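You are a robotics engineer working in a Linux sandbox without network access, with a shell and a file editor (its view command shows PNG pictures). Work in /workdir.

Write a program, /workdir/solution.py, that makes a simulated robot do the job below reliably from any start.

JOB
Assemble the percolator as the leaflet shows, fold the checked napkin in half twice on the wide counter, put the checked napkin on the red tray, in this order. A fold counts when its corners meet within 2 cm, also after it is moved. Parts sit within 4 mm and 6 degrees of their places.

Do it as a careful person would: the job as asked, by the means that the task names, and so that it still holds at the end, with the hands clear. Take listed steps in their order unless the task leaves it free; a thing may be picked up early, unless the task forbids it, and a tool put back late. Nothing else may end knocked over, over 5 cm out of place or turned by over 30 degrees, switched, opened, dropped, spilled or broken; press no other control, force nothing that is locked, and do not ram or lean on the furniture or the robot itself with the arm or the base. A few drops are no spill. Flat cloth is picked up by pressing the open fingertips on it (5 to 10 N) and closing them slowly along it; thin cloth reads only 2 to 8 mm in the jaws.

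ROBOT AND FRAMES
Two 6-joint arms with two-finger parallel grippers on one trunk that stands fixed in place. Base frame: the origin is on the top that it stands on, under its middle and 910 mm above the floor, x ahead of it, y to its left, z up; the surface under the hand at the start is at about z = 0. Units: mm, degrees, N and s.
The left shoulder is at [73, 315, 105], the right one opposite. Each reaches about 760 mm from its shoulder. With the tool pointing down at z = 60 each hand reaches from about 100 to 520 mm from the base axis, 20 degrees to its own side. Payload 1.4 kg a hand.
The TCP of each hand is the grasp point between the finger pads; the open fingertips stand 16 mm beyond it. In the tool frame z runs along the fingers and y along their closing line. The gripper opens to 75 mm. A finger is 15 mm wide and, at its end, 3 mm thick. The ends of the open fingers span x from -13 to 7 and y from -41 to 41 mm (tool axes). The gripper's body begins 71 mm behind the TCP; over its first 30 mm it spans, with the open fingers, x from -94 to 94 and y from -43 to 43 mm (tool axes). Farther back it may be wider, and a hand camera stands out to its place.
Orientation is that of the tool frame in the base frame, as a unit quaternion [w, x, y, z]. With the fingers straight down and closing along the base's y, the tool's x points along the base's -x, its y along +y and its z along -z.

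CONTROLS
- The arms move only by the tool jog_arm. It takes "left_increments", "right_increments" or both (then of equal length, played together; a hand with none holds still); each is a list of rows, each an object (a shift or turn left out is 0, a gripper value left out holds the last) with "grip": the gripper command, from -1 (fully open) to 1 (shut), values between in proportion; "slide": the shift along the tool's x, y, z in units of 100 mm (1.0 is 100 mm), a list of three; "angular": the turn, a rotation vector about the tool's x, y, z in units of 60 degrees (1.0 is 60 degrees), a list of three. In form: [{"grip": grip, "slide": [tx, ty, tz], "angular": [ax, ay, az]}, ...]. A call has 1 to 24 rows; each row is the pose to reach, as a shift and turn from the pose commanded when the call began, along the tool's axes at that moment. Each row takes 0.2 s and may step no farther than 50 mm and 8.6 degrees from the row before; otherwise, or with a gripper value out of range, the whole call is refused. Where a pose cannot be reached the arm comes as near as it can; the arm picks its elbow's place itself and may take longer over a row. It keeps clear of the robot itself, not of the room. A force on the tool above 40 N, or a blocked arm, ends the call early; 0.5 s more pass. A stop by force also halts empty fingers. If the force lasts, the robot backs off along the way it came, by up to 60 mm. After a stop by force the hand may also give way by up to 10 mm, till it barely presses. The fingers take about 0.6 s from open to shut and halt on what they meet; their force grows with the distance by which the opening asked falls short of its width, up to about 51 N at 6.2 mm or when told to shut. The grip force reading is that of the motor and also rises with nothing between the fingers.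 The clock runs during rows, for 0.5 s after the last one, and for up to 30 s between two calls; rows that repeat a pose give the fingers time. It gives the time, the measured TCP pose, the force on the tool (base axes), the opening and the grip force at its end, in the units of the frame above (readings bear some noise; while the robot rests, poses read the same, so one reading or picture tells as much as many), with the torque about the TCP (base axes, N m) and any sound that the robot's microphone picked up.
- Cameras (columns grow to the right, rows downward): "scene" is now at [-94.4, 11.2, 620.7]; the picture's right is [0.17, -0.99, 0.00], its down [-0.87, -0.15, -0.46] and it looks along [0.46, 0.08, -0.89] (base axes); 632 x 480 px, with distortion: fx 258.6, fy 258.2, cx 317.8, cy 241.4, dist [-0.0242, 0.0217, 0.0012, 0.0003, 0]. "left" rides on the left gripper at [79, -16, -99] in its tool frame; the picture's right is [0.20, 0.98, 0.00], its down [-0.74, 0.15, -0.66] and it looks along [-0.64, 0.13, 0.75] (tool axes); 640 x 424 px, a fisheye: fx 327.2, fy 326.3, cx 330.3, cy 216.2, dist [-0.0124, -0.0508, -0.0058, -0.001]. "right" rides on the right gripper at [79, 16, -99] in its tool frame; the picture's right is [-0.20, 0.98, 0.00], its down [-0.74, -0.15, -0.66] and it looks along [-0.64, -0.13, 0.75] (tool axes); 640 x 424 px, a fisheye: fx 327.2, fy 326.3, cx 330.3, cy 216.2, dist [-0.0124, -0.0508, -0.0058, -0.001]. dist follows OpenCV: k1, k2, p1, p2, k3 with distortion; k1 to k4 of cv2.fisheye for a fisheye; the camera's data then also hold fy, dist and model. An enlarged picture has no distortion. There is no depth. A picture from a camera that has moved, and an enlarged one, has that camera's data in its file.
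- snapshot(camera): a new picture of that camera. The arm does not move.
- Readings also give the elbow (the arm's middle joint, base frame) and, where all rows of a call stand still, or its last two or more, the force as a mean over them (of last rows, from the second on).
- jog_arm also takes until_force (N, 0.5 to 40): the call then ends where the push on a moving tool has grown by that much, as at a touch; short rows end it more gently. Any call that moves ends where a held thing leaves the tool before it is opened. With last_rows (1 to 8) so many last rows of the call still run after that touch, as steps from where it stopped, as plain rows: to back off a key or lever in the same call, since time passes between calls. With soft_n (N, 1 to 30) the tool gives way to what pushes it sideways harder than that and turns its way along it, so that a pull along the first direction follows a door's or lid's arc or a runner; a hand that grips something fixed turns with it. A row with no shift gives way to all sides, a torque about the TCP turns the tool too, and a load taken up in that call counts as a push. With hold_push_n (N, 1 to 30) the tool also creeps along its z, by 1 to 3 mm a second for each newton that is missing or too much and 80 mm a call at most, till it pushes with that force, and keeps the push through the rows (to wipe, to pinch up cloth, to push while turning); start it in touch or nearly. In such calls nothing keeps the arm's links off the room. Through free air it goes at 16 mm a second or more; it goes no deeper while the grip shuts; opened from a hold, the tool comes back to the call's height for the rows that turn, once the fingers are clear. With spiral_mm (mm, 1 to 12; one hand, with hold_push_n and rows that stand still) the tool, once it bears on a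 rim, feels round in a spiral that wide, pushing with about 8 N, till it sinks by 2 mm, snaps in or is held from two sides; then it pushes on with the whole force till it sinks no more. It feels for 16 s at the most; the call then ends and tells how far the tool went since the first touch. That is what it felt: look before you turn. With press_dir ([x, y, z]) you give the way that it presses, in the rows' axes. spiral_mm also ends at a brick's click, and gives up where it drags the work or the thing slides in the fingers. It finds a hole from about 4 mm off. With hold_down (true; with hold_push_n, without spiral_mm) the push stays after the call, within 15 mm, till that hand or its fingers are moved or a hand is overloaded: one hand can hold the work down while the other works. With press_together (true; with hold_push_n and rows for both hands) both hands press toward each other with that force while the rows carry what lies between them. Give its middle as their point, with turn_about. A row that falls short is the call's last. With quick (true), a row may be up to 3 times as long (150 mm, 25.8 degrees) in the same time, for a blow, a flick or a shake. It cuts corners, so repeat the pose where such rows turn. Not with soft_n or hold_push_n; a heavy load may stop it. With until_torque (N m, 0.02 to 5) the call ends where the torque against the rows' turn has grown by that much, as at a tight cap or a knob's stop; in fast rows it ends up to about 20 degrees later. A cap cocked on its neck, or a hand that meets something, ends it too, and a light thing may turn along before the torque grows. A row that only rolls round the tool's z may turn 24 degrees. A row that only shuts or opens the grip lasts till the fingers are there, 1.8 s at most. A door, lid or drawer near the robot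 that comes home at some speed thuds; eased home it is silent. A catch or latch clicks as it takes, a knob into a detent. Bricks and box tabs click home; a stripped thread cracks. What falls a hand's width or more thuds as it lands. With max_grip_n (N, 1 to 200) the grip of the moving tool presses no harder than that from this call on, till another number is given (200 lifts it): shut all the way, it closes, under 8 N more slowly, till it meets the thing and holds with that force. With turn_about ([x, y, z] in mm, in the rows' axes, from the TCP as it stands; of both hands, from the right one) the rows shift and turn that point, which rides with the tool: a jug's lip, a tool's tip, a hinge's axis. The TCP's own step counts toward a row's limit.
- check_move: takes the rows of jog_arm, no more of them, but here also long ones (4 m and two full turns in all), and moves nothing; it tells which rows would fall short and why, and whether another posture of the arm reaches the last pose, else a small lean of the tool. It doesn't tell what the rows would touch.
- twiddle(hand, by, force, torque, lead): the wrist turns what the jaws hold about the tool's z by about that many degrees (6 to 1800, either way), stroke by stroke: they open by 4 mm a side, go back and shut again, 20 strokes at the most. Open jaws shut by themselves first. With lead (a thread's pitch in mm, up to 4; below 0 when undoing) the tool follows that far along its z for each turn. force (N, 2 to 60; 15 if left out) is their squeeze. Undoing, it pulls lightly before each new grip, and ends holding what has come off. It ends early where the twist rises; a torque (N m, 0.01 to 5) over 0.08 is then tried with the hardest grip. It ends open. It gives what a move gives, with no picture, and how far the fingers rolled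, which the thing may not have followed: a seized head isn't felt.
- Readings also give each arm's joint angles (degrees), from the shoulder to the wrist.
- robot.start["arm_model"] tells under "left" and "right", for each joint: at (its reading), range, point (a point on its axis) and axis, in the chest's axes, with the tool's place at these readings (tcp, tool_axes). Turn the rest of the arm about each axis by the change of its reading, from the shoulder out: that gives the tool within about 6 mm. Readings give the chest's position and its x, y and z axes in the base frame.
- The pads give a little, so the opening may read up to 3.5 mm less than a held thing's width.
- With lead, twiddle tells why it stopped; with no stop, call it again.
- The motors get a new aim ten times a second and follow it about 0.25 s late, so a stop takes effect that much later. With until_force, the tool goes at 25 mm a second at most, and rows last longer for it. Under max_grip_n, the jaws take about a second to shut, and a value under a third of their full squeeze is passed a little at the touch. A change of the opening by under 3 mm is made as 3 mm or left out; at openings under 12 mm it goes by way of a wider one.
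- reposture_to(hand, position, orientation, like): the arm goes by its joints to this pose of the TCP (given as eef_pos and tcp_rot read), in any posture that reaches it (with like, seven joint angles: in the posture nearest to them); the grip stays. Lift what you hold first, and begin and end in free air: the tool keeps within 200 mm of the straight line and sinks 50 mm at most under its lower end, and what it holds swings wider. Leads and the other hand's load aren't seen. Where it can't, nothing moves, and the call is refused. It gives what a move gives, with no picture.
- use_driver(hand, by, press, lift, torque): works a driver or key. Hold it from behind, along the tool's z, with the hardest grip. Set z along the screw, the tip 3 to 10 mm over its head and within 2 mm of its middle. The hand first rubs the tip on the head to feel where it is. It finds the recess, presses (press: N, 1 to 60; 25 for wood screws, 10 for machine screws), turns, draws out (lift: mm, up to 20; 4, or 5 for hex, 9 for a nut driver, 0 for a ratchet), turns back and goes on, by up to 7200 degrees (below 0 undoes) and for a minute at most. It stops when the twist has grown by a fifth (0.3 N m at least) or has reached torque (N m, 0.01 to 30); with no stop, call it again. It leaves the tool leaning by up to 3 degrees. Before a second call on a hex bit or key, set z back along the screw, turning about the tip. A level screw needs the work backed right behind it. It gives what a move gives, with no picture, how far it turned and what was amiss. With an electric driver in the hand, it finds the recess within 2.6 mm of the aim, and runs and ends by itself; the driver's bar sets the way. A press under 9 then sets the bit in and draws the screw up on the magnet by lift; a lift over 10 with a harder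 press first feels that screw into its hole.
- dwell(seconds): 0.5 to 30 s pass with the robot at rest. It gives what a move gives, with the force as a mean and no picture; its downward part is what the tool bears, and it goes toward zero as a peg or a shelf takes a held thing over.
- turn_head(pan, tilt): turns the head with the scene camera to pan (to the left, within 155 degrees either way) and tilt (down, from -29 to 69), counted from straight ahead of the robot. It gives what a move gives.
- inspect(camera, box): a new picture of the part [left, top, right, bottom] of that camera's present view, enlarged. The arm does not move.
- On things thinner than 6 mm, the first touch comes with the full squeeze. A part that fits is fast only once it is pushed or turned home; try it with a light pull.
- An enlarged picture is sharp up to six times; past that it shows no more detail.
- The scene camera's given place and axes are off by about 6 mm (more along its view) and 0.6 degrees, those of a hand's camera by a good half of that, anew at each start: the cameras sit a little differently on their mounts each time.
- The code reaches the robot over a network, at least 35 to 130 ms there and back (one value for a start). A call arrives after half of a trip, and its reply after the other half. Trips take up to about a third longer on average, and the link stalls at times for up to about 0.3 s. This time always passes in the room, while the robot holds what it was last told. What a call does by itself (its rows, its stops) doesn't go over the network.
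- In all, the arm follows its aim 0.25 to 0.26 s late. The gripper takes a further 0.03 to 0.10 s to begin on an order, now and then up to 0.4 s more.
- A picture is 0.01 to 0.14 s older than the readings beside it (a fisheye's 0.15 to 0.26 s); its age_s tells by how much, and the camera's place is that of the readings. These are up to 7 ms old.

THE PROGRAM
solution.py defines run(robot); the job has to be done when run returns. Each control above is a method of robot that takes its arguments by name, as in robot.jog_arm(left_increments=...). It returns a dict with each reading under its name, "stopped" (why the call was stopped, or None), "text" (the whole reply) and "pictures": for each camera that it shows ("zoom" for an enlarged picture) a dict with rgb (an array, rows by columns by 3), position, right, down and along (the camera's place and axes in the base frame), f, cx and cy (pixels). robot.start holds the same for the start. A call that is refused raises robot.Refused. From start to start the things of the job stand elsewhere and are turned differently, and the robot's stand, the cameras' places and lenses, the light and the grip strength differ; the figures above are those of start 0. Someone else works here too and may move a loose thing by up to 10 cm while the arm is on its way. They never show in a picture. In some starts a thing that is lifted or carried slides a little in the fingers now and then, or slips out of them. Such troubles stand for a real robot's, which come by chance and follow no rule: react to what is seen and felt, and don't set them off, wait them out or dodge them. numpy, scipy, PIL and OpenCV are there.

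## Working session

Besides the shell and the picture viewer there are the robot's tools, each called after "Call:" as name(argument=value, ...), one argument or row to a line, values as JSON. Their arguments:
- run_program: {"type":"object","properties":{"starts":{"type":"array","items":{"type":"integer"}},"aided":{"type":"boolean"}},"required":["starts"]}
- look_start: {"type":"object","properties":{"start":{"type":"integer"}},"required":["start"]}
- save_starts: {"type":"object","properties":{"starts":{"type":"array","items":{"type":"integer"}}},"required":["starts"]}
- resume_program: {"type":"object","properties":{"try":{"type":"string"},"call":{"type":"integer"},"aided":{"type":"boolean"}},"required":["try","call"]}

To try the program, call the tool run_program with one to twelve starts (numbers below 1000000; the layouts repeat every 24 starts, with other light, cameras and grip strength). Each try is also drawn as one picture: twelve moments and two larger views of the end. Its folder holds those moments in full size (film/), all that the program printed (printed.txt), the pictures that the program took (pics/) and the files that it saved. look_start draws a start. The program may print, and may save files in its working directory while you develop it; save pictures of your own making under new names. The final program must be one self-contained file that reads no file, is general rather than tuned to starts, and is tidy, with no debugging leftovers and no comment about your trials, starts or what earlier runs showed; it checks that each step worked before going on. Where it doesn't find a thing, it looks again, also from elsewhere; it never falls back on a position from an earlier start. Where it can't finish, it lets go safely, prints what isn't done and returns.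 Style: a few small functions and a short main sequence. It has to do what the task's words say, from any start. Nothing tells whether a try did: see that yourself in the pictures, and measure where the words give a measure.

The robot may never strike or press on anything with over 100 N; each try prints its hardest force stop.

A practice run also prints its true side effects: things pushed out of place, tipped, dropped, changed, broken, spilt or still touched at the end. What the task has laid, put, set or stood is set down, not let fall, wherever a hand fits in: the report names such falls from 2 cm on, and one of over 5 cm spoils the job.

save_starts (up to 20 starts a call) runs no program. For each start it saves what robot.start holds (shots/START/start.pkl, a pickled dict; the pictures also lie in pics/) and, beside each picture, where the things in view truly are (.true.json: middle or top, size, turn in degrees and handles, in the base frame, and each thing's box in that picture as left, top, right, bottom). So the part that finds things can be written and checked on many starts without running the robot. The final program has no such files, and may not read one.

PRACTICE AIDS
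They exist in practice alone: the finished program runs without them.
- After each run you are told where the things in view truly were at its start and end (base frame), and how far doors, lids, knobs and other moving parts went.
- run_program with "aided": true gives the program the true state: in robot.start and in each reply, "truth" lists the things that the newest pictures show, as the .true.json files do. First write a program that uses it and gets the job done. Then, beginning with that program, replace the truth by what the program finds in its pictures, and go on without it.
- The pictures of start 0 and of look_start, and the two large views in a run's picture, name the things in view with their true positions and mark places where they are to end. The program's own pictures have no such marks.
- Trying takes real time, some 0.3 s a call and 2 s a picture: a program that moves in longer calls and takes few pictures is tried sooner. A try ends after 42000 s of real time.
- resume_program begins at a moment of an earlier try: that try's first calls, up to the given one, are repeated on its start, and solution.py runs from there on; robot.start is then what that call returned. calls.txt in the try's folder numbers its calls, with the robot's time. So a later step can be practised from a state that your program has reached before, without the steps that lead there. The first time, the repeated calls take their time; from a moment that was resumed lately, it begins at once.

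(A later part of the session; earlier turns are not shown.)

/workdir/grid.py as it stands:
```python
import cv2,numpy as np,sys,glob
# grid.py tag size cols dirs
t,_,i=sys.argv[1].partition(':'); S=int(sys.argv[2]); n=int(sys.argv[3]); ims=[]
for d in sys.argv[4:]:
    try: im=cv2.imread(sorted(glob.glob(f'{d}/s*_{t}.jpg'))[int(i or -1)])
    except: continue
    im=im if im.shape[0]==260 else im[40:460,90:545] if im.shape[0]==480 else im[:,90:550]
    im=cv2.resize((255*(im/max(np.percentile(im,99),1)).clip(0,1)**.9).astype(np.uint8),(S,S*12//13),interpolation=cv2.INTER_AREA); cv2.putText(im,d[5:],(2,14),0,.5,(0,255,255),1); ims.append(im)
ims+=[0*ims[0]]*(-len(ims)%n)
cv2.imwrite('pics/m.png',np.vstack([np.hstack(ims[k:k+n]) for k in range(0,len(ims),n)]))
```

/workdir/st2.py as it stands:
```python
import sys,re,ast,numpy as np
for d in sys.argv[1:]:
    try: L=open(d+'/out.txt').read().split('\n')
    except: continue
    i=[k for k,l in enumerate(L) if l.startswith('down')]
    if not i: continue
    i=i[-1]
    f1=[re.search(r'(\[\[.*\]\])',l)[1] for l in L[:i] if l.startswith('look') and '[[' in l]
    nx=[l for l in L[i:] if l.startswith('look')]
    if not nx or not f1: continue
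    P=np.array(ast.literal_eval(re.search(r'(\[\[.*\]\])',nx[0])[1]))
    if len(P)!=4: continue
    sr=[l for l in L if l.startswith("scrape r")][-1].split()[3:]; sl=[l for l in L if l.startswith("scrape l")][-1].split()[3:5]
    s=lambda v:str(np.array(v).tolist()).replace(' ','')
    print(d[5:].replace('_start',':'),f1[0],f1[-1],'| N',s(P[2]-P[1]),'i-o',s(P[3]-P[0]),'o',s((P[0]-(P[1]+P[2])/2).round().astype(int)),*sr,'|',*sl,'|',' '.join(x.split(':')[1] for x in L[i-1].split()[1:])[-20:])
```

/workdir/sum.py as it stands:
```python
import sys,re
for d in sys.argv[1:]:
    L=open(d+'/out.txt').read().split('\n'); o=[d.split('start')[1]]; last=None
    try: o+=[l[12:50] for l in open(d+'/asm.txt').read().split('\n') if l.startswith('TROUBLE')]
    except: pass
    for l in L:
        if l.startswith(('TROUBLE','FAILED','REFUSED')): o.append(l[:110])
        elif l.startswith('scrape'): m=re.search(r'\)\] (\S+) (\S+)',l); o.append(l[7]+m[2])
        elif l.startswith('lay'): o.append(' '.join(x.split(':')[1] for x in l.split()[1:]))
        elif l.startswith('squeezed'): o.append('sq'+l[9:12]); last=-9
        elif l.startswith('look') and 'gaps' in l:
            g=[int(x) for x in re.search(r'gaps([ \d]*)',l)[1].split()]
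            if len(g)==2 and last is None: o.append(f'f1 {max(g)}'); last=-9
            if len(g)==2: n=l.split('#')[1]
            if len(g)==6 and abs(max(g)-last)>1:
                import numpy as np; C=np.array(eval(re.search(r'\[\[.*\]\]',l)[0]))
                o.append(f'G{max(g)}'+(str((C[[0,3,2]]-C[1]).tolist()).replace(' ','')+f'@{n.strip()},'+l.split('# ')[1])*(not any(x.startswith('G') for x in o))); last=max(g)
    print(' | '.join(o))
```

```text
truly, at the start (base frame, mm): percolator middle [388.0, 103.0, 58.0], turned 166.0 degrees; pump stem middle [425.0, 286.0, 56.0], turned -82.0 degrees; coil spring middle [360.0, 342.0, 12.0], turned -82.0 degrees; coffee strainer middle [413.0, 412.0, 22.0], turned -82.0 degrees; spreader disc middle [282.0, 393.0, 10.0], turned -82.0 degrees; percolator lid middle [308.0, 271.0, 24.0], turned -82.0 degrees; checked napkin middle [341.0, -131.0, 0.0], its own corners [[161.0, 43.0, 1.0], [171.0, -301.0, 1.0], [512.0, -297.0, 1.0], [503.0, 46.0, 1.0]], 100% lying open; red tray top [357.0, 337.0, 4.0], turned -82.0 degrees; red tray middle [357.0, 337.0, 6.0], turned -82.0 degrees; microwave door middle [481.0, -493.0, 144.0], turned to 0.0 degrees (shut 0.0, open 100.0); microwave time dial middle [236.0, -468.0, 149.0], turned to 0.0 degrees (shut 0.0, open 330.0); microwave stop button middle [258.0, -477.0, 47.0], slid to -0.0 (shut 0.0, open 2.0); percolator leaflet middle [654.0, 266.0, 133.0], turned -99.0 degrees; microwave start button middle [214.0, -477.0, 47.0], slid to -0.0 (shut 0.0, open 2.0); microwave turntable middle [472.0, -663.0, 49.0], turned to 0.0 degrees (shut 0.0, open 90.0)
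truly, at the end (base frame, mm): percolator middle [390.0, 104.0, 58.0], turned 167.0 degrees; percolator lid middle [380.0, 106.0, 129.0], turned -107.0 degrees; checked napkin middle [356.0, 347.0, 9.0], its own corners [[288.0, 255.0, 9.0], [278.0, 266.0, 5.0], [274.0, 271.0, 6.0], [281.0, 273.0, 16.0]], 26% lying open; wide counter top [400.0, 70.0, 0.0], turned -90.0 degrees; red tray top [357.0, 337.0, 4.0], turned -82.0 degrees; microwave time dial middle [236.0, -468.0, 149.0], turned to 0.0 degrees (shut 0.0, open 330.0); microwave door middle [481.0, -493.0, 144.0], turned to 0.0 degrees (shut 0.0, open 100.0); red tray middle [357.0, 337.0, 6.0], turned -82.0 degrees; microwave stop button middle [258.0, -477.0, 47.0], slid to -0.0 (shut 0.0, open 2.0); microwave start button middle [214.0, -477.0, 47.0], slid to -0.0 (shut 0.0, open 2.0); glass dish middle [425.0, -678.0, 296.0], turned 180.0 degrees; percolator leaflet middle [654.0, 266.0, 133.0], turned -99.0 degrees
truly, parts that move: microwave door turns from 0 (shut) to 100 (open) degrees: 0 at the start, 0 to 0 on the way, 0 at the end; microwave time dial turns from 0 (shut) to 330 (open) degrees: 0 at the start, 0 to 0 on the way, 0 at the end; microwave stop button slides from 0 (shut) to 2 (open) mm: -0 at the start, -0 to -0 on the way, -0 at the end; microwave start button slides from 0 (shut) to 2 (open) mm: -0 at the start, -0 to -0 on the way, -0 at the end; microwave turntable turns from 0 (shut) to 90 (open) degrees: 0 at the start, 0 to 0 on the way, 0 at the end; toaster cancel button slides from 0 (shut) to 2 (open) mm: -0 at the start, -0 to -0 on the way, -0 at the end; toaster browning dial turns from 0 (shut) to 250 (open) degrees: 100 at the start, 100 to 100 on the way, 100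 at the end; toaster lever slides from 0 (shut) to 76 (open) mm: -0 at the start, -0 to -0 on the way, -0 at the end
Trying again: the strainer is not where it was seen
Trying again: stopped in row 5 (left hand): the held thing left the tool; the commanded pose is now the measured one

start 212: the program ran to its end; ended at 661 s after 523 calls; force stops 0; side effects: none; picture: runs/165_start212/film.png
truly, at the start (base frame, mm): percolator middle [371.0, 115.0, 58.0], turned -5.0 degrees; pump stem middle [443.0, 285.0, 56.0], turned -95.0 degrees; coil spring middle [392.0, 354.0, 12.0], turned -95.0 degrees; coffee strainer middle [459.0, 410.0, 22.0], turned -95.0 degrees; spreader disc middle [328.0, 421.0, 10.0], turned -95.0 degrees; percolator lid middle [325.0, 297.0, 24.0], turned -95.0 degrees; checked napkin middle [362.0, -205.0, 0.0], its own corners [[216.0, -2.0, 1.0], [164.0, -341.0, 1.0], [500.0, -399.0, 1.0], [553.0, -60.0, 1.0]], 100% lying open; wide counter top [400.0, 70.0, 0.0], turned -90.0 degrees; red tray top [388.0, 350.0, 4.0], turned -95.0 degrees; red tray middle [388.0, 350.0, 6.0], turned -95.0 degrees; microwave door middle [481.0, -493.0, 144.0], turned to 0.0 degrees (shut 0.0, open 100.0); microwave time dial middle [236.0, -468.0, 149.0], turned to 0.0 degrees (shut 0.0, open 330.0); microwave stop button middle [258.0, -477.0, 47.0], slid to -0.0 (shut 0.0, open 2.0); microwave start button middle [214.0, -477.0, 47.0], slid to -0.0 (shut 0.0, open 2.0); percolator leaflet middle [692.0, 249.0, 133.0], turned -83.0 degrees; microwave turntable middle [472.0, -663.0, 49.0], turned to 0.0 degrees (shut 0.0, open 90.0)
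truly, at the end (base frame, mm): percolator middle [371.0, 116.0, 58.0], turned -6.0 degrees; percolator lid middle [381.0, 115.0, 129.0], turned -124.0 degrees; checked napkin middle [386.0, 372.0, 9.0], its own corners [[288.0, 320.0, 12.0], [320.0, 303.0, 5.0], [295.0, 309.0, 5.0], [278.0, 326.0, 17.0]], 28% lying open; wide counter top [400.0, 70.0, 0.0], turned -90.0 degrees; red tray top [388.0, 350.0, 4.0], turned -95.0 degrees; microwave time dial middle [236.0, -468.0, 149.0], turned to 0.0 degrees (shut 0.0, open 330.0); microwave door middle [481.0, -493.0, 144.0], turned to 0.0 degrees (shut 0.0, open 100.0); microwave stop button middle [258.0, -477.0, 47.0], slid to -0.0 (shut 0.0, open 2.0); red tray middle [388.0, 350.0, 6.0], turned -95.0 degrees; microwave start button middle [214.0, -477.0, 47.0], slid to -0.0 (shut 0.0, open 2.0); glass dish middle [425.0, -678.0, 296.0], turned 180.0 degrees
truly, parts that move: microwave door turns from 0 (shut) to 100 (open) degrees: 0 at the start, 0 to 0 on the way, 0 at the end; microwave time dial turns from 0 (shut) to 330 (open) degrees: 0 at the start, 0 to 0 on the way, 0 at the end; microwave stop button slides from 0 (shut) to 2 (open) mm: -0 at the start, -0 to -0 on the way, -0 at the end; microwave start button slides from 0 (shut) to 2 (open) mm: -0 at the start, -0 to -0 on the way, -0 at the end; microwave turntable turns from 0 (shut) to 90 (open) degrees: 0 at the start, 0 to 0 on the way, 0 at the end; toaster cancel button slides from 0 (shut) to 2 (open) mm: -0 at the start, -0 to -0 on the way, -0 at the end; toaster browning dial turns from 0 (shut) to 250 (open) degrees: 100 at the start, 100 to 100 on the way, 100 at the end; back bar stool seat turns from -90 (shut) to 90 (open) degrees: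 0 at the start, 0 to 0 on the way, 0 at the end

start 213: the program ran to its end; ended at 1402 s after 1074 calls; force stops 0; side effects: none; picture: runs/165_start213/film.png
truly, at the start (base frame, mm): percolator middle [325.0, 61.0, 58.0], turned -16.0 degrees; pump stem middle [387.0, 220.0, 56.0], turned -103.0 degrees; coil spring middle [347.0, 295.0, 12.0], turned -103.0 degrees; coffee strainer middle [421.0, 341.0, 22.0], turned -103.0 degrees; spreader disc middle [293.0, 371.0, 10.0], turned -103.0 degrees; percolator lid middle [273.0, 248.0, 24.0], turned -103.0 degrees; checked napkin middle [341.0, -267.0, 0.0], its own corners [[171.0, -83.0, 1.0], [161.0, -426.0, 1.0], [502.0, -443.0, 1.0], [512.0, -100.0, 1.0]], 100% lying open; wide counter top [400.0, -30.0, 0.0], turned -90.0 degrees; red tray top [342.0, 292.0, 4.0], turned -103.0 degrees; red tray middle [342.0, 292.0, 6.0], turned -103.0 degrees; microwave door middle [481.0, -593.0, 144.0], turned to 0.0 degrees (shut 0.0, open 100.0); microwave time dial middle [236.0, -568.0, 149.0], turned to 0.0 degrees (shut 0.0, open 330.0); microwave stop button middle [258.0, -577.0, 47.0], slid to -0.0 (shut 0.0, open 2.0); microwave start button middle [214.0, -577.0, 47.0], slid to -0.0 (shut 0.0, open 2.0); percolator leaflet middle [683.0, 84.0, 133.0], turned -89.0 degrees; splint basket middle [630.0, 580.0, 43.0], turned -180.0 degrees
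truly, at the end (base frame, mm): percolator middle [325.0, 61.0, 58.0], turned -16.0 degrees; percolator lid middle [334.0, 58.0, 129.0], turned -144.0 degrees; checked napkin middle [337.0, 299.0, 9.0], its own corners [[257.0, 224.0, 13.0], [257.0, 238.0, 5.0], [244.0, 235.0, 5.0], [263.0, 215.0, 19.0]], 28% lying open; wide counter top [400.0, -30.0, 0.0], turned -90.0 degrees; red tray top [342.0, 292.0, 4.0], turned -103.0 degrees; microwave time dial middle [236.0, -568.0, 149.0], turned to 0.0 degrees (shut 0.0, open 330.0); red tray middle [342.0, 292.0, 6.0], turned -103.0 degrees; microwave door middle [481.0, -593.0, 144.0], turned to 0.0 degrees (shut 0.0, open 100.0); microwave stop button middle [258.0, -577.0, 47.0], slid to -0.0 (shut 0.0, open 2.0); microwave start button middle [214.0, -577.0, 47.0], slid to -0.0 (shut 0.0, open 2.0)
truly, parts that move: microwave door turns from 0 (shut) to 100 (open) degrees: 0 at the start, 0 to 0 on the way, 0 at the end; microwave time dial turns from 0 (shut) to 330 (open) degrees: 0 at the start, 0 to 0 on the way, 0 at the end; microwave stop button slides from 0 (shut) to 2 (open) mm: -0 at the start, -0 to -0 on the way, -0 at the end; microwave start button slides from 0 (shut) to 2 (open) mm: -0 at the start, -0 to -0 on the way, -0 at the end; microwave turntable turns from 0 (shut) to 90 (open) degrees: 0 at the start, 0 to 0 on the way, 0 at the end; toaster cancel button slides from 0 (shut) to 2 (open) mm: -0 at the start, -0 to -0 on the way, -0 at the end; toaster browning dial turns from 0 (shut) to 250 (open) degrees: 100 at the start, 100 to 100 on the way, 100 at the end; back bar stool seat turns from -90 (shut) to 90 (open) degrees: 0 at the start, 0 to 0 on the way, 0 at the end
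Trying again: the spreader disc is not where it was seen
Trying again: the napkin is not where it was seen
Trying again: stopped in row 1 (left hand): the arm was blocked (hand on the other arm); the commanded pose is now the measured one
Trying again: the fingers do not catch the corner

start 214: the program ran to its end; ended at 638 s after 510 calls; force stops 0; side effects: none; picture: runs/165_start214/film.png
truly, at the start (base frame, mm): percolator middle [402.0, 104.0, 58.0], turned -158.0 degrees; pump stem middle [337.0, 450.0, 56.0], turned 35.0 degrees; coil spring middle [316.0, 368.0, 12.0], turned 35.0 degrees; coffee strainer middle [230.0, 383.0, 22.0], turned 35.0 degrees; spreader disc middle [305.0, 275.0, 10.0], turned 35.0 degrees; percolator lid middle [403.0, 352.0, 24.0], turned 35.0 degrees; checked napkin middle [356.0, -162.0, 0.0], its own corners [[171.0, 7.0, 1.0], [190.0, -336.0, 1.0], [531.0, -324.0, 1.0], [513.0, 19.0, 1.0]], 100% lying open; wide counter top [400.0, 70.0, 0.0], turned -90.0 degrees; red tray top [322.0, 367.0, 4.0], turned 35.0 degrees; microwave door middle [481.0, -493.0, 144.0], turned to 0.0 degrees (shut 0.0, open 100.0); red tray middle [322.0, 367.0, 6.0], turned 35.0 degrees; microwave time dial middle [236.0, -468.0, 149.0], turned to 0.0 degrees (shut 0.0, open 330.0); microwave stop button middle [258.0, -477.0, 47.0], slid to -0.0 (shut 0.0, open 2.0); microwave start button middle [214.0, -477.0, 47.0], slid to -0.0 (shut 0.0, open 2.0); orange t-shirt middle [195.0, 794.0, 2.0], its own corners (two of the hem, then the upper outer ends) [[362.0, 1025.0, 2.0], [29.0, 1025.0, 2.0], [-57.0, 679.0, 3.0], [447.0, 679.0, 3.0]], the middle of its top edge [195.0, 591.0, 2.0], 100% lying open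; microwave turntable middle [472.0, -663.0, 49.0], turned to 0.0 degrees (shut 0.0, open 90.0)
truly, at the end (base frame, mm): percolator middle [403.0, 104.0, 58.0], turned -161.0 degrees; percolator lid middle [394.0, 101.0, 129.0], turned -4.0 degrees; checked napkin middle [318.0, 373.0, 12.0], its own corners [[317.0, 297.0, 13.0], [251.0, 285.0, 5.0], [240.0, 295.0, 6.0], [273.0, 304.0, 8.0]], 23% lying open; wide counter top [400.0, 70.0, 0.0], turned -90.0 degrees; red tray top [324.0, 363.0, 4.0], turned 35.0 degrees; microwave time dial middle [236.0, -468.0, 149.0], turned to 0.0 degrees (shut 0.0, open 330.0); microwave door middle [481.0, -493.0, 144.0], turned to 0.0 degrees (shut 0.0, open 100.0); microwave stop button middle [258.0, -477.0, 47.0], slid to -0.0 (shut 0.0, open 2.0); red tray middle [324.0, 363.0, 6.0], turned 35.0 degrees; microwave start button middle [214.0, -477.0, 47.0], slid to -0.0 (shut 0.0, open 2.0); glass dish middle [425.0, -678.0, 296.0], turned 180.0 degrees
truly, parts that move: microwave door turns from 0 (shut) to 100 (open) degrees: 0 at the start, 0 to 0 on the way, 0 at the end; microwave time dial turns from 0 (shut) to 330 (open) degrees: 0 at the start, 0 to 0 on the way, 0 at the end; microwave stop button slides from 0 (shut) to 2 (open) mm: -0 at the start, -0 to -0 on the way, -0 at the end; microwave start button slides from 0 (shut) to 2 (open) mm: -0 at the start, -0 to -0 on the way, -0 at the end; microwave turntable turns from 0 (shut) to 90 (open) degrees: 0 at the start, 0 to 0 on the way, 0 at the end; toaster cancel button slides from 0 (shut) to 2 (open) mm: -0 at the start, -0 to -0 on the way, -0 at the end; toaster browning dial turns from 0 (shut) to 250 (open) degrees: 100 at the start, 100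 to 100 on the way, 100 at the end

start 215: the program ran to its end; ended at 865 s after 665 calls; force stops 0; side effects: none; picture: runs/165_start215/film.png
truly, at the start (base frame, mm): percolator middle [350.0, 80.0, 58.0], turned 179.0 degrees; pump stem middle [251.0, 299.0, 56.0], turned 170.0 degrees; coil spring middle [323.0, 344.0, 12.0], turned 170.0 degrees; coffee strainer middle [374.0, 272.0, 22.0], turned 170.0 degrees; spreader disc middle [396.0, 403.0, 10.0], turned 170.0 degrees; percolator lid middle [272.0, 415.0, 24.0], turned 170.0 degrees; checked napkin middle [400.0, -146.0, 0.0], its own corners [[220.0, 28.0, 1.0], [229.0, -316.0, 1.0], [571.0, -312.0, 1.0], [562.0, 31.0, 1.0]], 100% lying open; wide counter top [400.0, 70.0, 0.0], turned -90.0 degrees; red tray top [320.0, 348.0, 4.0], turned 170.0 degrees; red tray middle [320.0, 348.0, 6.0], turned 170.0 degrees; microwave door middle [481.0, -493.0, 144.0], turned to 0.0 degrees (shut 0.0, open 100.0); microwave time dial middle [236.0, -468.0, 149.0], turned to 0.0 degrees (shut 0.0, open 330.0); microwave stop button middle [258.0, -477.0, 47.0], slid to -0.0 (shut 0.0, open 2.0); microwave start button middle [214.0, -477.0, 47.0], slid to -0.0 (shut 0.0, open 2.0); percolator leaflet middle [717.0, 97.0, 133.0], turned -101.0 degrees; microwave turntable middle [472.0, -663.0, 49.0], turned to 0.0 degrees (shut 0.0, open 90.0)
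truly, at the end (base frame, mm): percolator middle [349.0, 80.0, 58.0], turned 178.0 degrees; percolator lid middle [340.0, 80.0, 129.0], turned 102.0 degrees; checked napkin middle [309.0, -180.0, 1.0], its own corners [[486.0, -230.0, 1.0], [157.0, -261.0, 1.0], [131.0, -260.0, 1.0], [446.0, -248.0, 1.0]], 56% lying open; wide counter top [400.0, 70.0, 0.0], turned -90.0 degrees; red tray top [321.0, 345.0, 4.0], turned 171.0 degrees; microwave time dial middle [236.0, -468.0, 149.0], turned to 0.0 degrees (shut 0.0, open 330.0); microwave door middle [481.0, -493.0, 144.0], turned to 0.0 degrees (shut 0.0, open 100.0); red tray middle [321.0, 345.0, 6.0], turned 171.0 degrees; microwave stop button middle [258.0, -477.0, 47.0], slid to -0.0 (shut 0.0, open 2.0); glass dish middle [425.0, -678.0, 296.0], turned 180.0 degrees; microwave start button middle [214.0, -477.0, 47.0], slid to -0.0 (shut 0.0, open 2.0)
truly, parts that move: microwave door turns from 0 (shut) to 100 (open) degrees: 0 at the start, 0 to 0 on the way, 0 at the end; microwave time dial turns from 0 (shut) to 330 (open) degrees: 0 at the start, 0 to 0 on the way, 0 at the end; microwave stop button slides from 0 (shut) to 2 (open) mm: -0 at the start, -0 to -0 on the way, -0 at the end; microwave start button slides from 0 (shut) to 2 (open) mm: -0 at the start, -0 to -0 on the way, -0 at the end; microwave turntable turns from 0 (shut) to 90 (open) degrees: 0 at the start, 0 to 0 on the way, 0 at the end; toaster cancel button slides from 0 (shut) to 2 (open) mm: -0 at the start, -0 to -0 on the way, -0 at the end; toaster browning dial turns from 0 (shut) to 250 (open) degrees: 100 at the start, 100 to 100 on the way, 100 at the end; back bar stool seat turns from -90 (shut) to 90 (open) degrees: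 0 at the start, 0 to 0 on the way, 0 at the end
Trying again: the fingers do not catch the corner
Trying again: the napkin is not where it was seen
Trying again: the fingers do not catch the corner
Stopping, as the napkin is not where it was seen. Not done: fold it again, put it on the tray.
```

```bash
cd /workdir && python3 sum.py runs/165_* | sed 's/TROUBLE fold the fingers do not catch the corner/NOCATCH/g; s/TROUBLE fold the napkin is not where it was seen/NOTSEEN/g' | cut -c1-330; python3 st2.py runs/165_*; python3 grid.py z 330 5 runs/165_*
```

```text
204 | the strainer is not where it was seen | f1 11 | r52 | l45 | 248/128 46=8,14 | G21[[6,12],[-4,20],[-7,4]]@264,343 | G19 | sq2.4 | G26
205 | f1 34 | r0 | r31 | r0 | r16 | r4 | NOCATCH | r12 | r2 | r-8 | r12 | r5 | NOCATCH | r-3 | r4 | r12 | r4 | r-4 | NOCATCH | r-5 | r-3 | r7 | r0 | r7 | NOCATCH | FAILED the fingers do not catch the corner
206 | the spring does not go in | the spring does not go in | the spring does not go in | f1 9 | r38 | l-6 | l8 | NOTSEEN | r41 | l36 | 189=0,0 49=0,0 | G115[[105,8],[103,4],[-9,0]]@753,837 | G118 | sq2.6 | G125 | G122
207 | f1 27 | r39 | l44 | 250/130 176/136 41=-0,-14 | G38[[-12,3],[-10,-23],[-19,0]]@326,405 | G44 | G42 | sq2.3 | G45 | G43
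208 | the spreader disc is not where it was  | f1 10 | r55 | l44 | 234/126 51=14,16 37=1,13 | G10[[3,-3],[-4,-4],[-4,3]]@326,418 | G12 | sq2.6 | G19
209 | the spring was not gripped | f1 12 | r39 | l40 | 235/127 42=10,23 | G39[[16,10],[16,7],[-12,4]]@325,405 | G35 | G30 | sq1.9 | G28
210 | f1 12 | r7 | r48 | l46 | 233/128 45=-0,-21 43=1,-7 | G16[[-3,9],[-1,10],[-8,1]]@280,397 | G14 | sq2.3 | G16
211 | the strainer is not where it was seen | stopped in row 5 (left hand): the held | f1 9 | r55 | l28 | l29 | 236/127 48=11,18 39=3,8 | G17[[7,5],[5,13],[-4,6]]@324,444 | G15 | sq3.3 | G21
212 | f1 11 | r43 | l36 | 242/127 40=17,10 29=3,8 | G49[[-27,4],[-34,8],[-27,0]]@293,389 | G51 | sq2.0 | G49
213 | the spreader disc is not where it was  | f1 18 | r43 | l22 | l24 | l19 | l22 | l-12 | NOTSEEN | r32 | l23 | l7 | TROUBLE fold stopped in row 1 (left hand): the arm was blocked (hand on the other arm); the commanded pose is  | r42 | l21 | l10 | l18 | l15 | l27 | NOCATCH | r34 | l29 | 226/128 191/122 47=0,0 | G29[[1,4],[6,-2
214 | f1 12 | r44 | l46 | 234/127 51=16,30 41=7,2 | G77[[66,12],[25,14],[-11,6]]@304,398 | sq2.3 | G77
215 | f1 45 | r1 | r28 | r14 | r4 | r5 | NOCATCH | NOTSEEN | r12 | r13 | r23 | r20 | r20 | NOCATCH | NOTSEEN | FAILED the napkin is not where it was seen
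165:204 [[-5,-7],[-8,-7]] [[-6,5],[-7,7]] | N [-7,4] i-o [-10,8] o [10,10] 2.20 52 [[-5,-3,10],[-4,-2,-1]] | 2.20 45 | 248/128 46=8,14
165:206 [[0,-5],[-1,-9]] [[-8,1],[-14,-10]] | N [-9,0] i-o [-2,-4] o [110,8] 2.40 41 [[-4,-1,5],[14,-1,7]] | 2.00 36 | 189=0,0 49=0,0
165:207 [[-1,-19],[18,-20]] [[-19,1],[-20,-21]] | N [-19,0] i-o [2,-26] o [-2,3] 2.30 39 [[0,-3,6],[15,8,-11]] | 2.30 44 | 30 176/136 41=-0,-14
165:208 [[-5,-4],[-9,-5]] [[-4,5],[-5,7]] | N [-4,3] i-o [-7,-1] o [5,-4] 2.20 55 [[0,-4,6],[-4,-4,-4]] | 1.90 44 | 126 51=14,16 37=1,13
165:209 [[-6,-10],[2,-10]] [[-10,6],[-11,-2]] | N [-12,4] i-o [0,-3] o [22,8] 2.40 39 [[-2,-3,5],[4,-3,14]] | 2.40 40 | 235/127 42=10,23
165:210 [[-7,-10],[-5,-10]] [[-9,6],[-11,2]] | N [-8,1] i-o [2,1] o [1,8] 2.30 48 [[-2,-4,0],[1,-4,6]] | 2.10 46 | 28 45=-0,-21 43=1,-7
165:211 [[-6,-6],[-6,-6]] [[-6,5],[-7,4]] | N [-4,6] i-o [-2,8] o [9,2] 2.20 55 [[-2,-3,7],[-4,-3,16]] | 2.00 29 | /127 48=11,18 39=3,8
165:212 [[-3,-11],[1,-11]] [[-10,2],[-11,-2]] | N [-27,0] i-o [-7,4] o [-14,4] 2.30 43 [[0,-3,2],[5,-3,12]] | 1.70 36 | /127 40=17,10 29=3,8
165:213 [[2,-11],[8,-16]] [[-13,-2],[-16,-6]] | N [-15,-6] i-o [5,-26] o [8,7] 1.90 34 [[-1,-2,5],[27,-10,-14]] | 2.70 29 | 6/128 191/122 47=0,0
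165:214 [[-7,-10],[1,-11]] [[-9,8],[-11,-3]] | N [-11,6] i-o [-41,2] o [72,9] 2.30 44 [[0,-4,3],[5,-3,12]] | 2.00 46 | /127 51=16,30 41=7,2
```

View /workdir/pics/m.png

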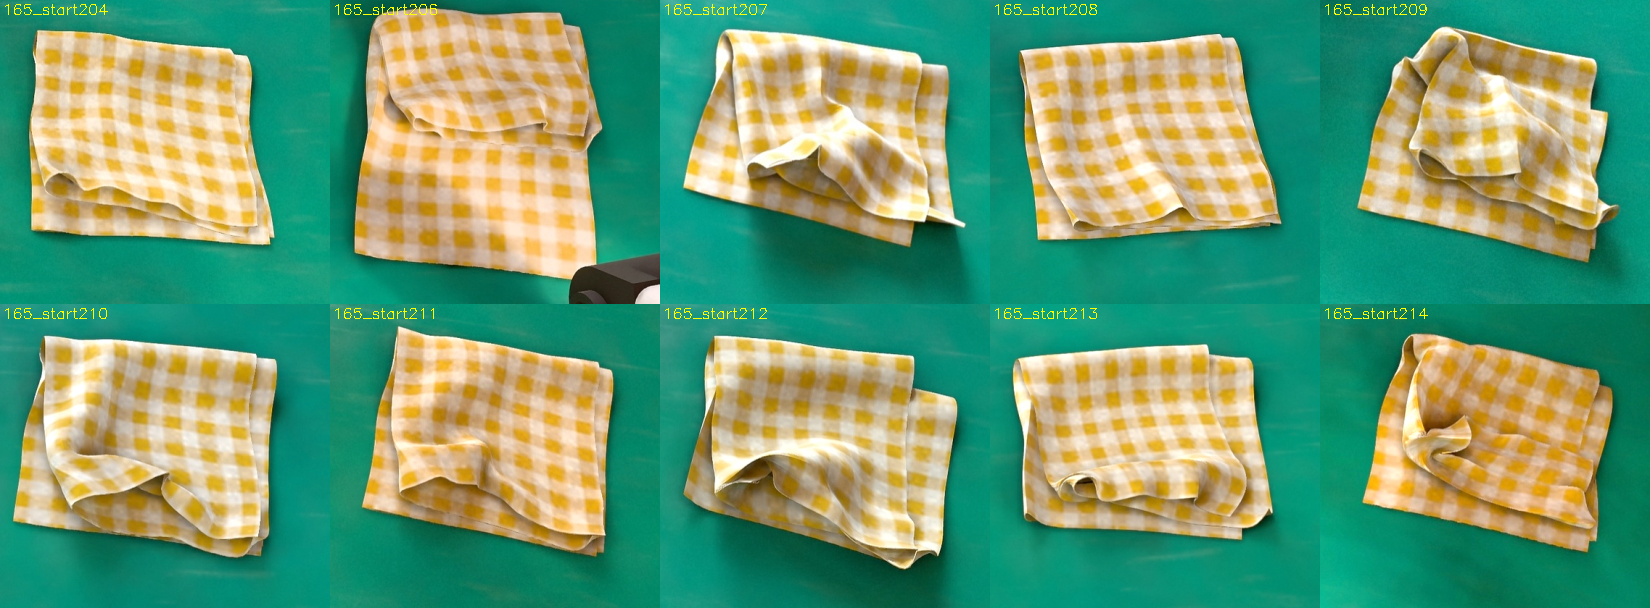

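```bash
cd /workdir && for s in 205 207 213 215; do d=runs/165_start$s; echo $s $(grep -m1 "^stances" $d/out.txt | cut -c9-) $(grep -m1 "^level" $d/out.txt | cut -c7-110) $(grep -m1 "^pinch" $d/out.txt) $(grep -m1 "gaps.*\[\[" $d/out.txt); done; cat > ov.py <<'E'
import cv2,numpy as np,glob,sys
rows=[]
for d in sys.argv[1:]:
    f=sorted(glob.glob(f'{d}/s*_o.jpg'))[:2]
    g=lambda im:(255*(im/max(np.percentile(im,99),1)).clip(0,1)**.75).astype(np.uint8)
    r=np.hstack([cv2.resize(g(cv2.imread(x)[190:400,170:462]),(260,187)) for x in f]); cv2.putText(r,d[5:],(2,14),0,.5,(0,0,255),1); rows.append(r)
while len(rows)%3: rows.append(rows[0]*0)
cv2.imwrite('/workdir/pics/m.png',np.vstack([np.hstack(rows[i:i+3]) for i in range(0,len(rows),3)]))
E
python3 ov.py runs/165_*
```

```text
205 [25. -1. 0.] [ 0. -1. 0.] 16.68 [-29 -12 -13 0 -14 0] [0 12 17 0] pinch 2.40 1.90 look [ 339. -202.] 4 [144. 355.] gaps 34 19 [[-4,-19],[26,-23]] z 33 # 218
207 [10. -1. 0.] [-30. -1. 0.] 13.38 [19 -10 0 -9 0] [-14 0 0] pinch 2.30 2.00 look [ 337. -193.] 5 [164. 354.] gaps 27 19 [[-1,-19],[18,-20]] z 18 # 269
213 [25. -1. 0.] [-20. -1. 0.] 19.12 [-17 -18 -11 -17 0 -9 -11 -18 -14 0] [15 23 0 22 10 -11 -9 20 0] pinch 1.90 1.90 look [ 341. -275.] 5 [154. 343.] gaps 18 11 [[2,-11],[8,-16]] z 16 # 296
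215 [10. -1. 0.] [-5. -1. 0.] 10.27 [-13 -30 -16 -14 0 -13 -15 0] [-10 12 18 0 13 0] pinch 1.80 1.80 look [ 354. -180.] 4 [166. 345.] gaps 45 23 [[-1,-23],[36,-28]] z 16 # 294
```

View /workdir/pics/m.png

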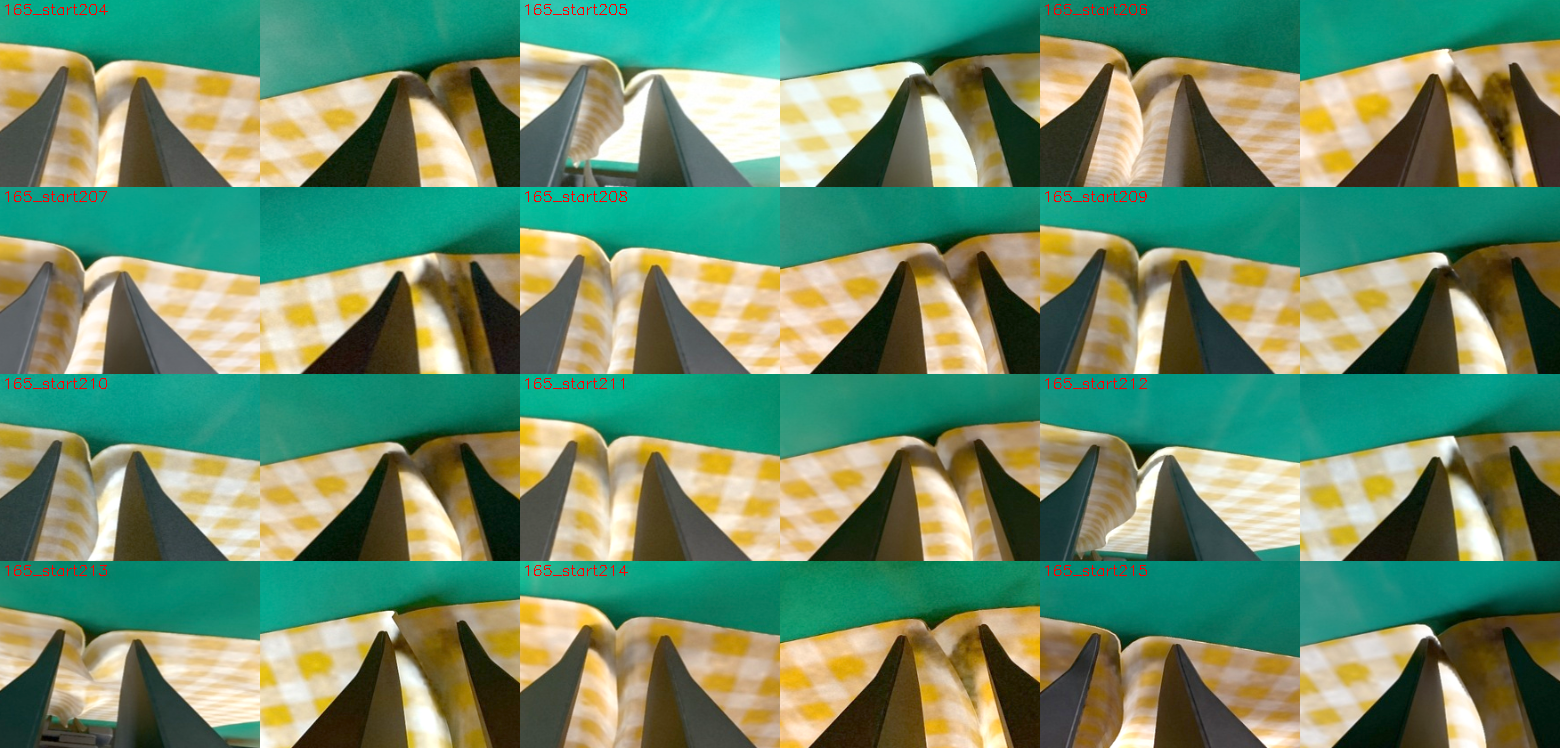

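```bash
cd /workdir && ls dev/src dev/src_ctx23a && wc -l dev/src/* && ls runs | tail -5
```

```text
dev/src:
a_geometry.py
b_robot.py
c_parts.py
d_assembly.py
e_cloth_vision.py
f_folding.py
g_delivery.py
z_main.py

dev/src_ctx23a:
a_geometry.py
b_robot.py
c_parts.py
d_assembly.py
e_cloth_vision.py
f_folding.py
g_delivery.py
z_main.py
  198 dev/src/a_geometry.py
  285 dev/src/b_robot.py
  168 dev/src/c_parts.py
  259 dev/src/d_assembly.py
  142 dev/src/e_cloth_vision.py
  487 dev/src/f_folding.py
  150 dev/src/g_delivery.py
   22 dev/src/z_main.py
 1711 total
165_start211
165_start212
165_start213
165_start214
165_start215
```

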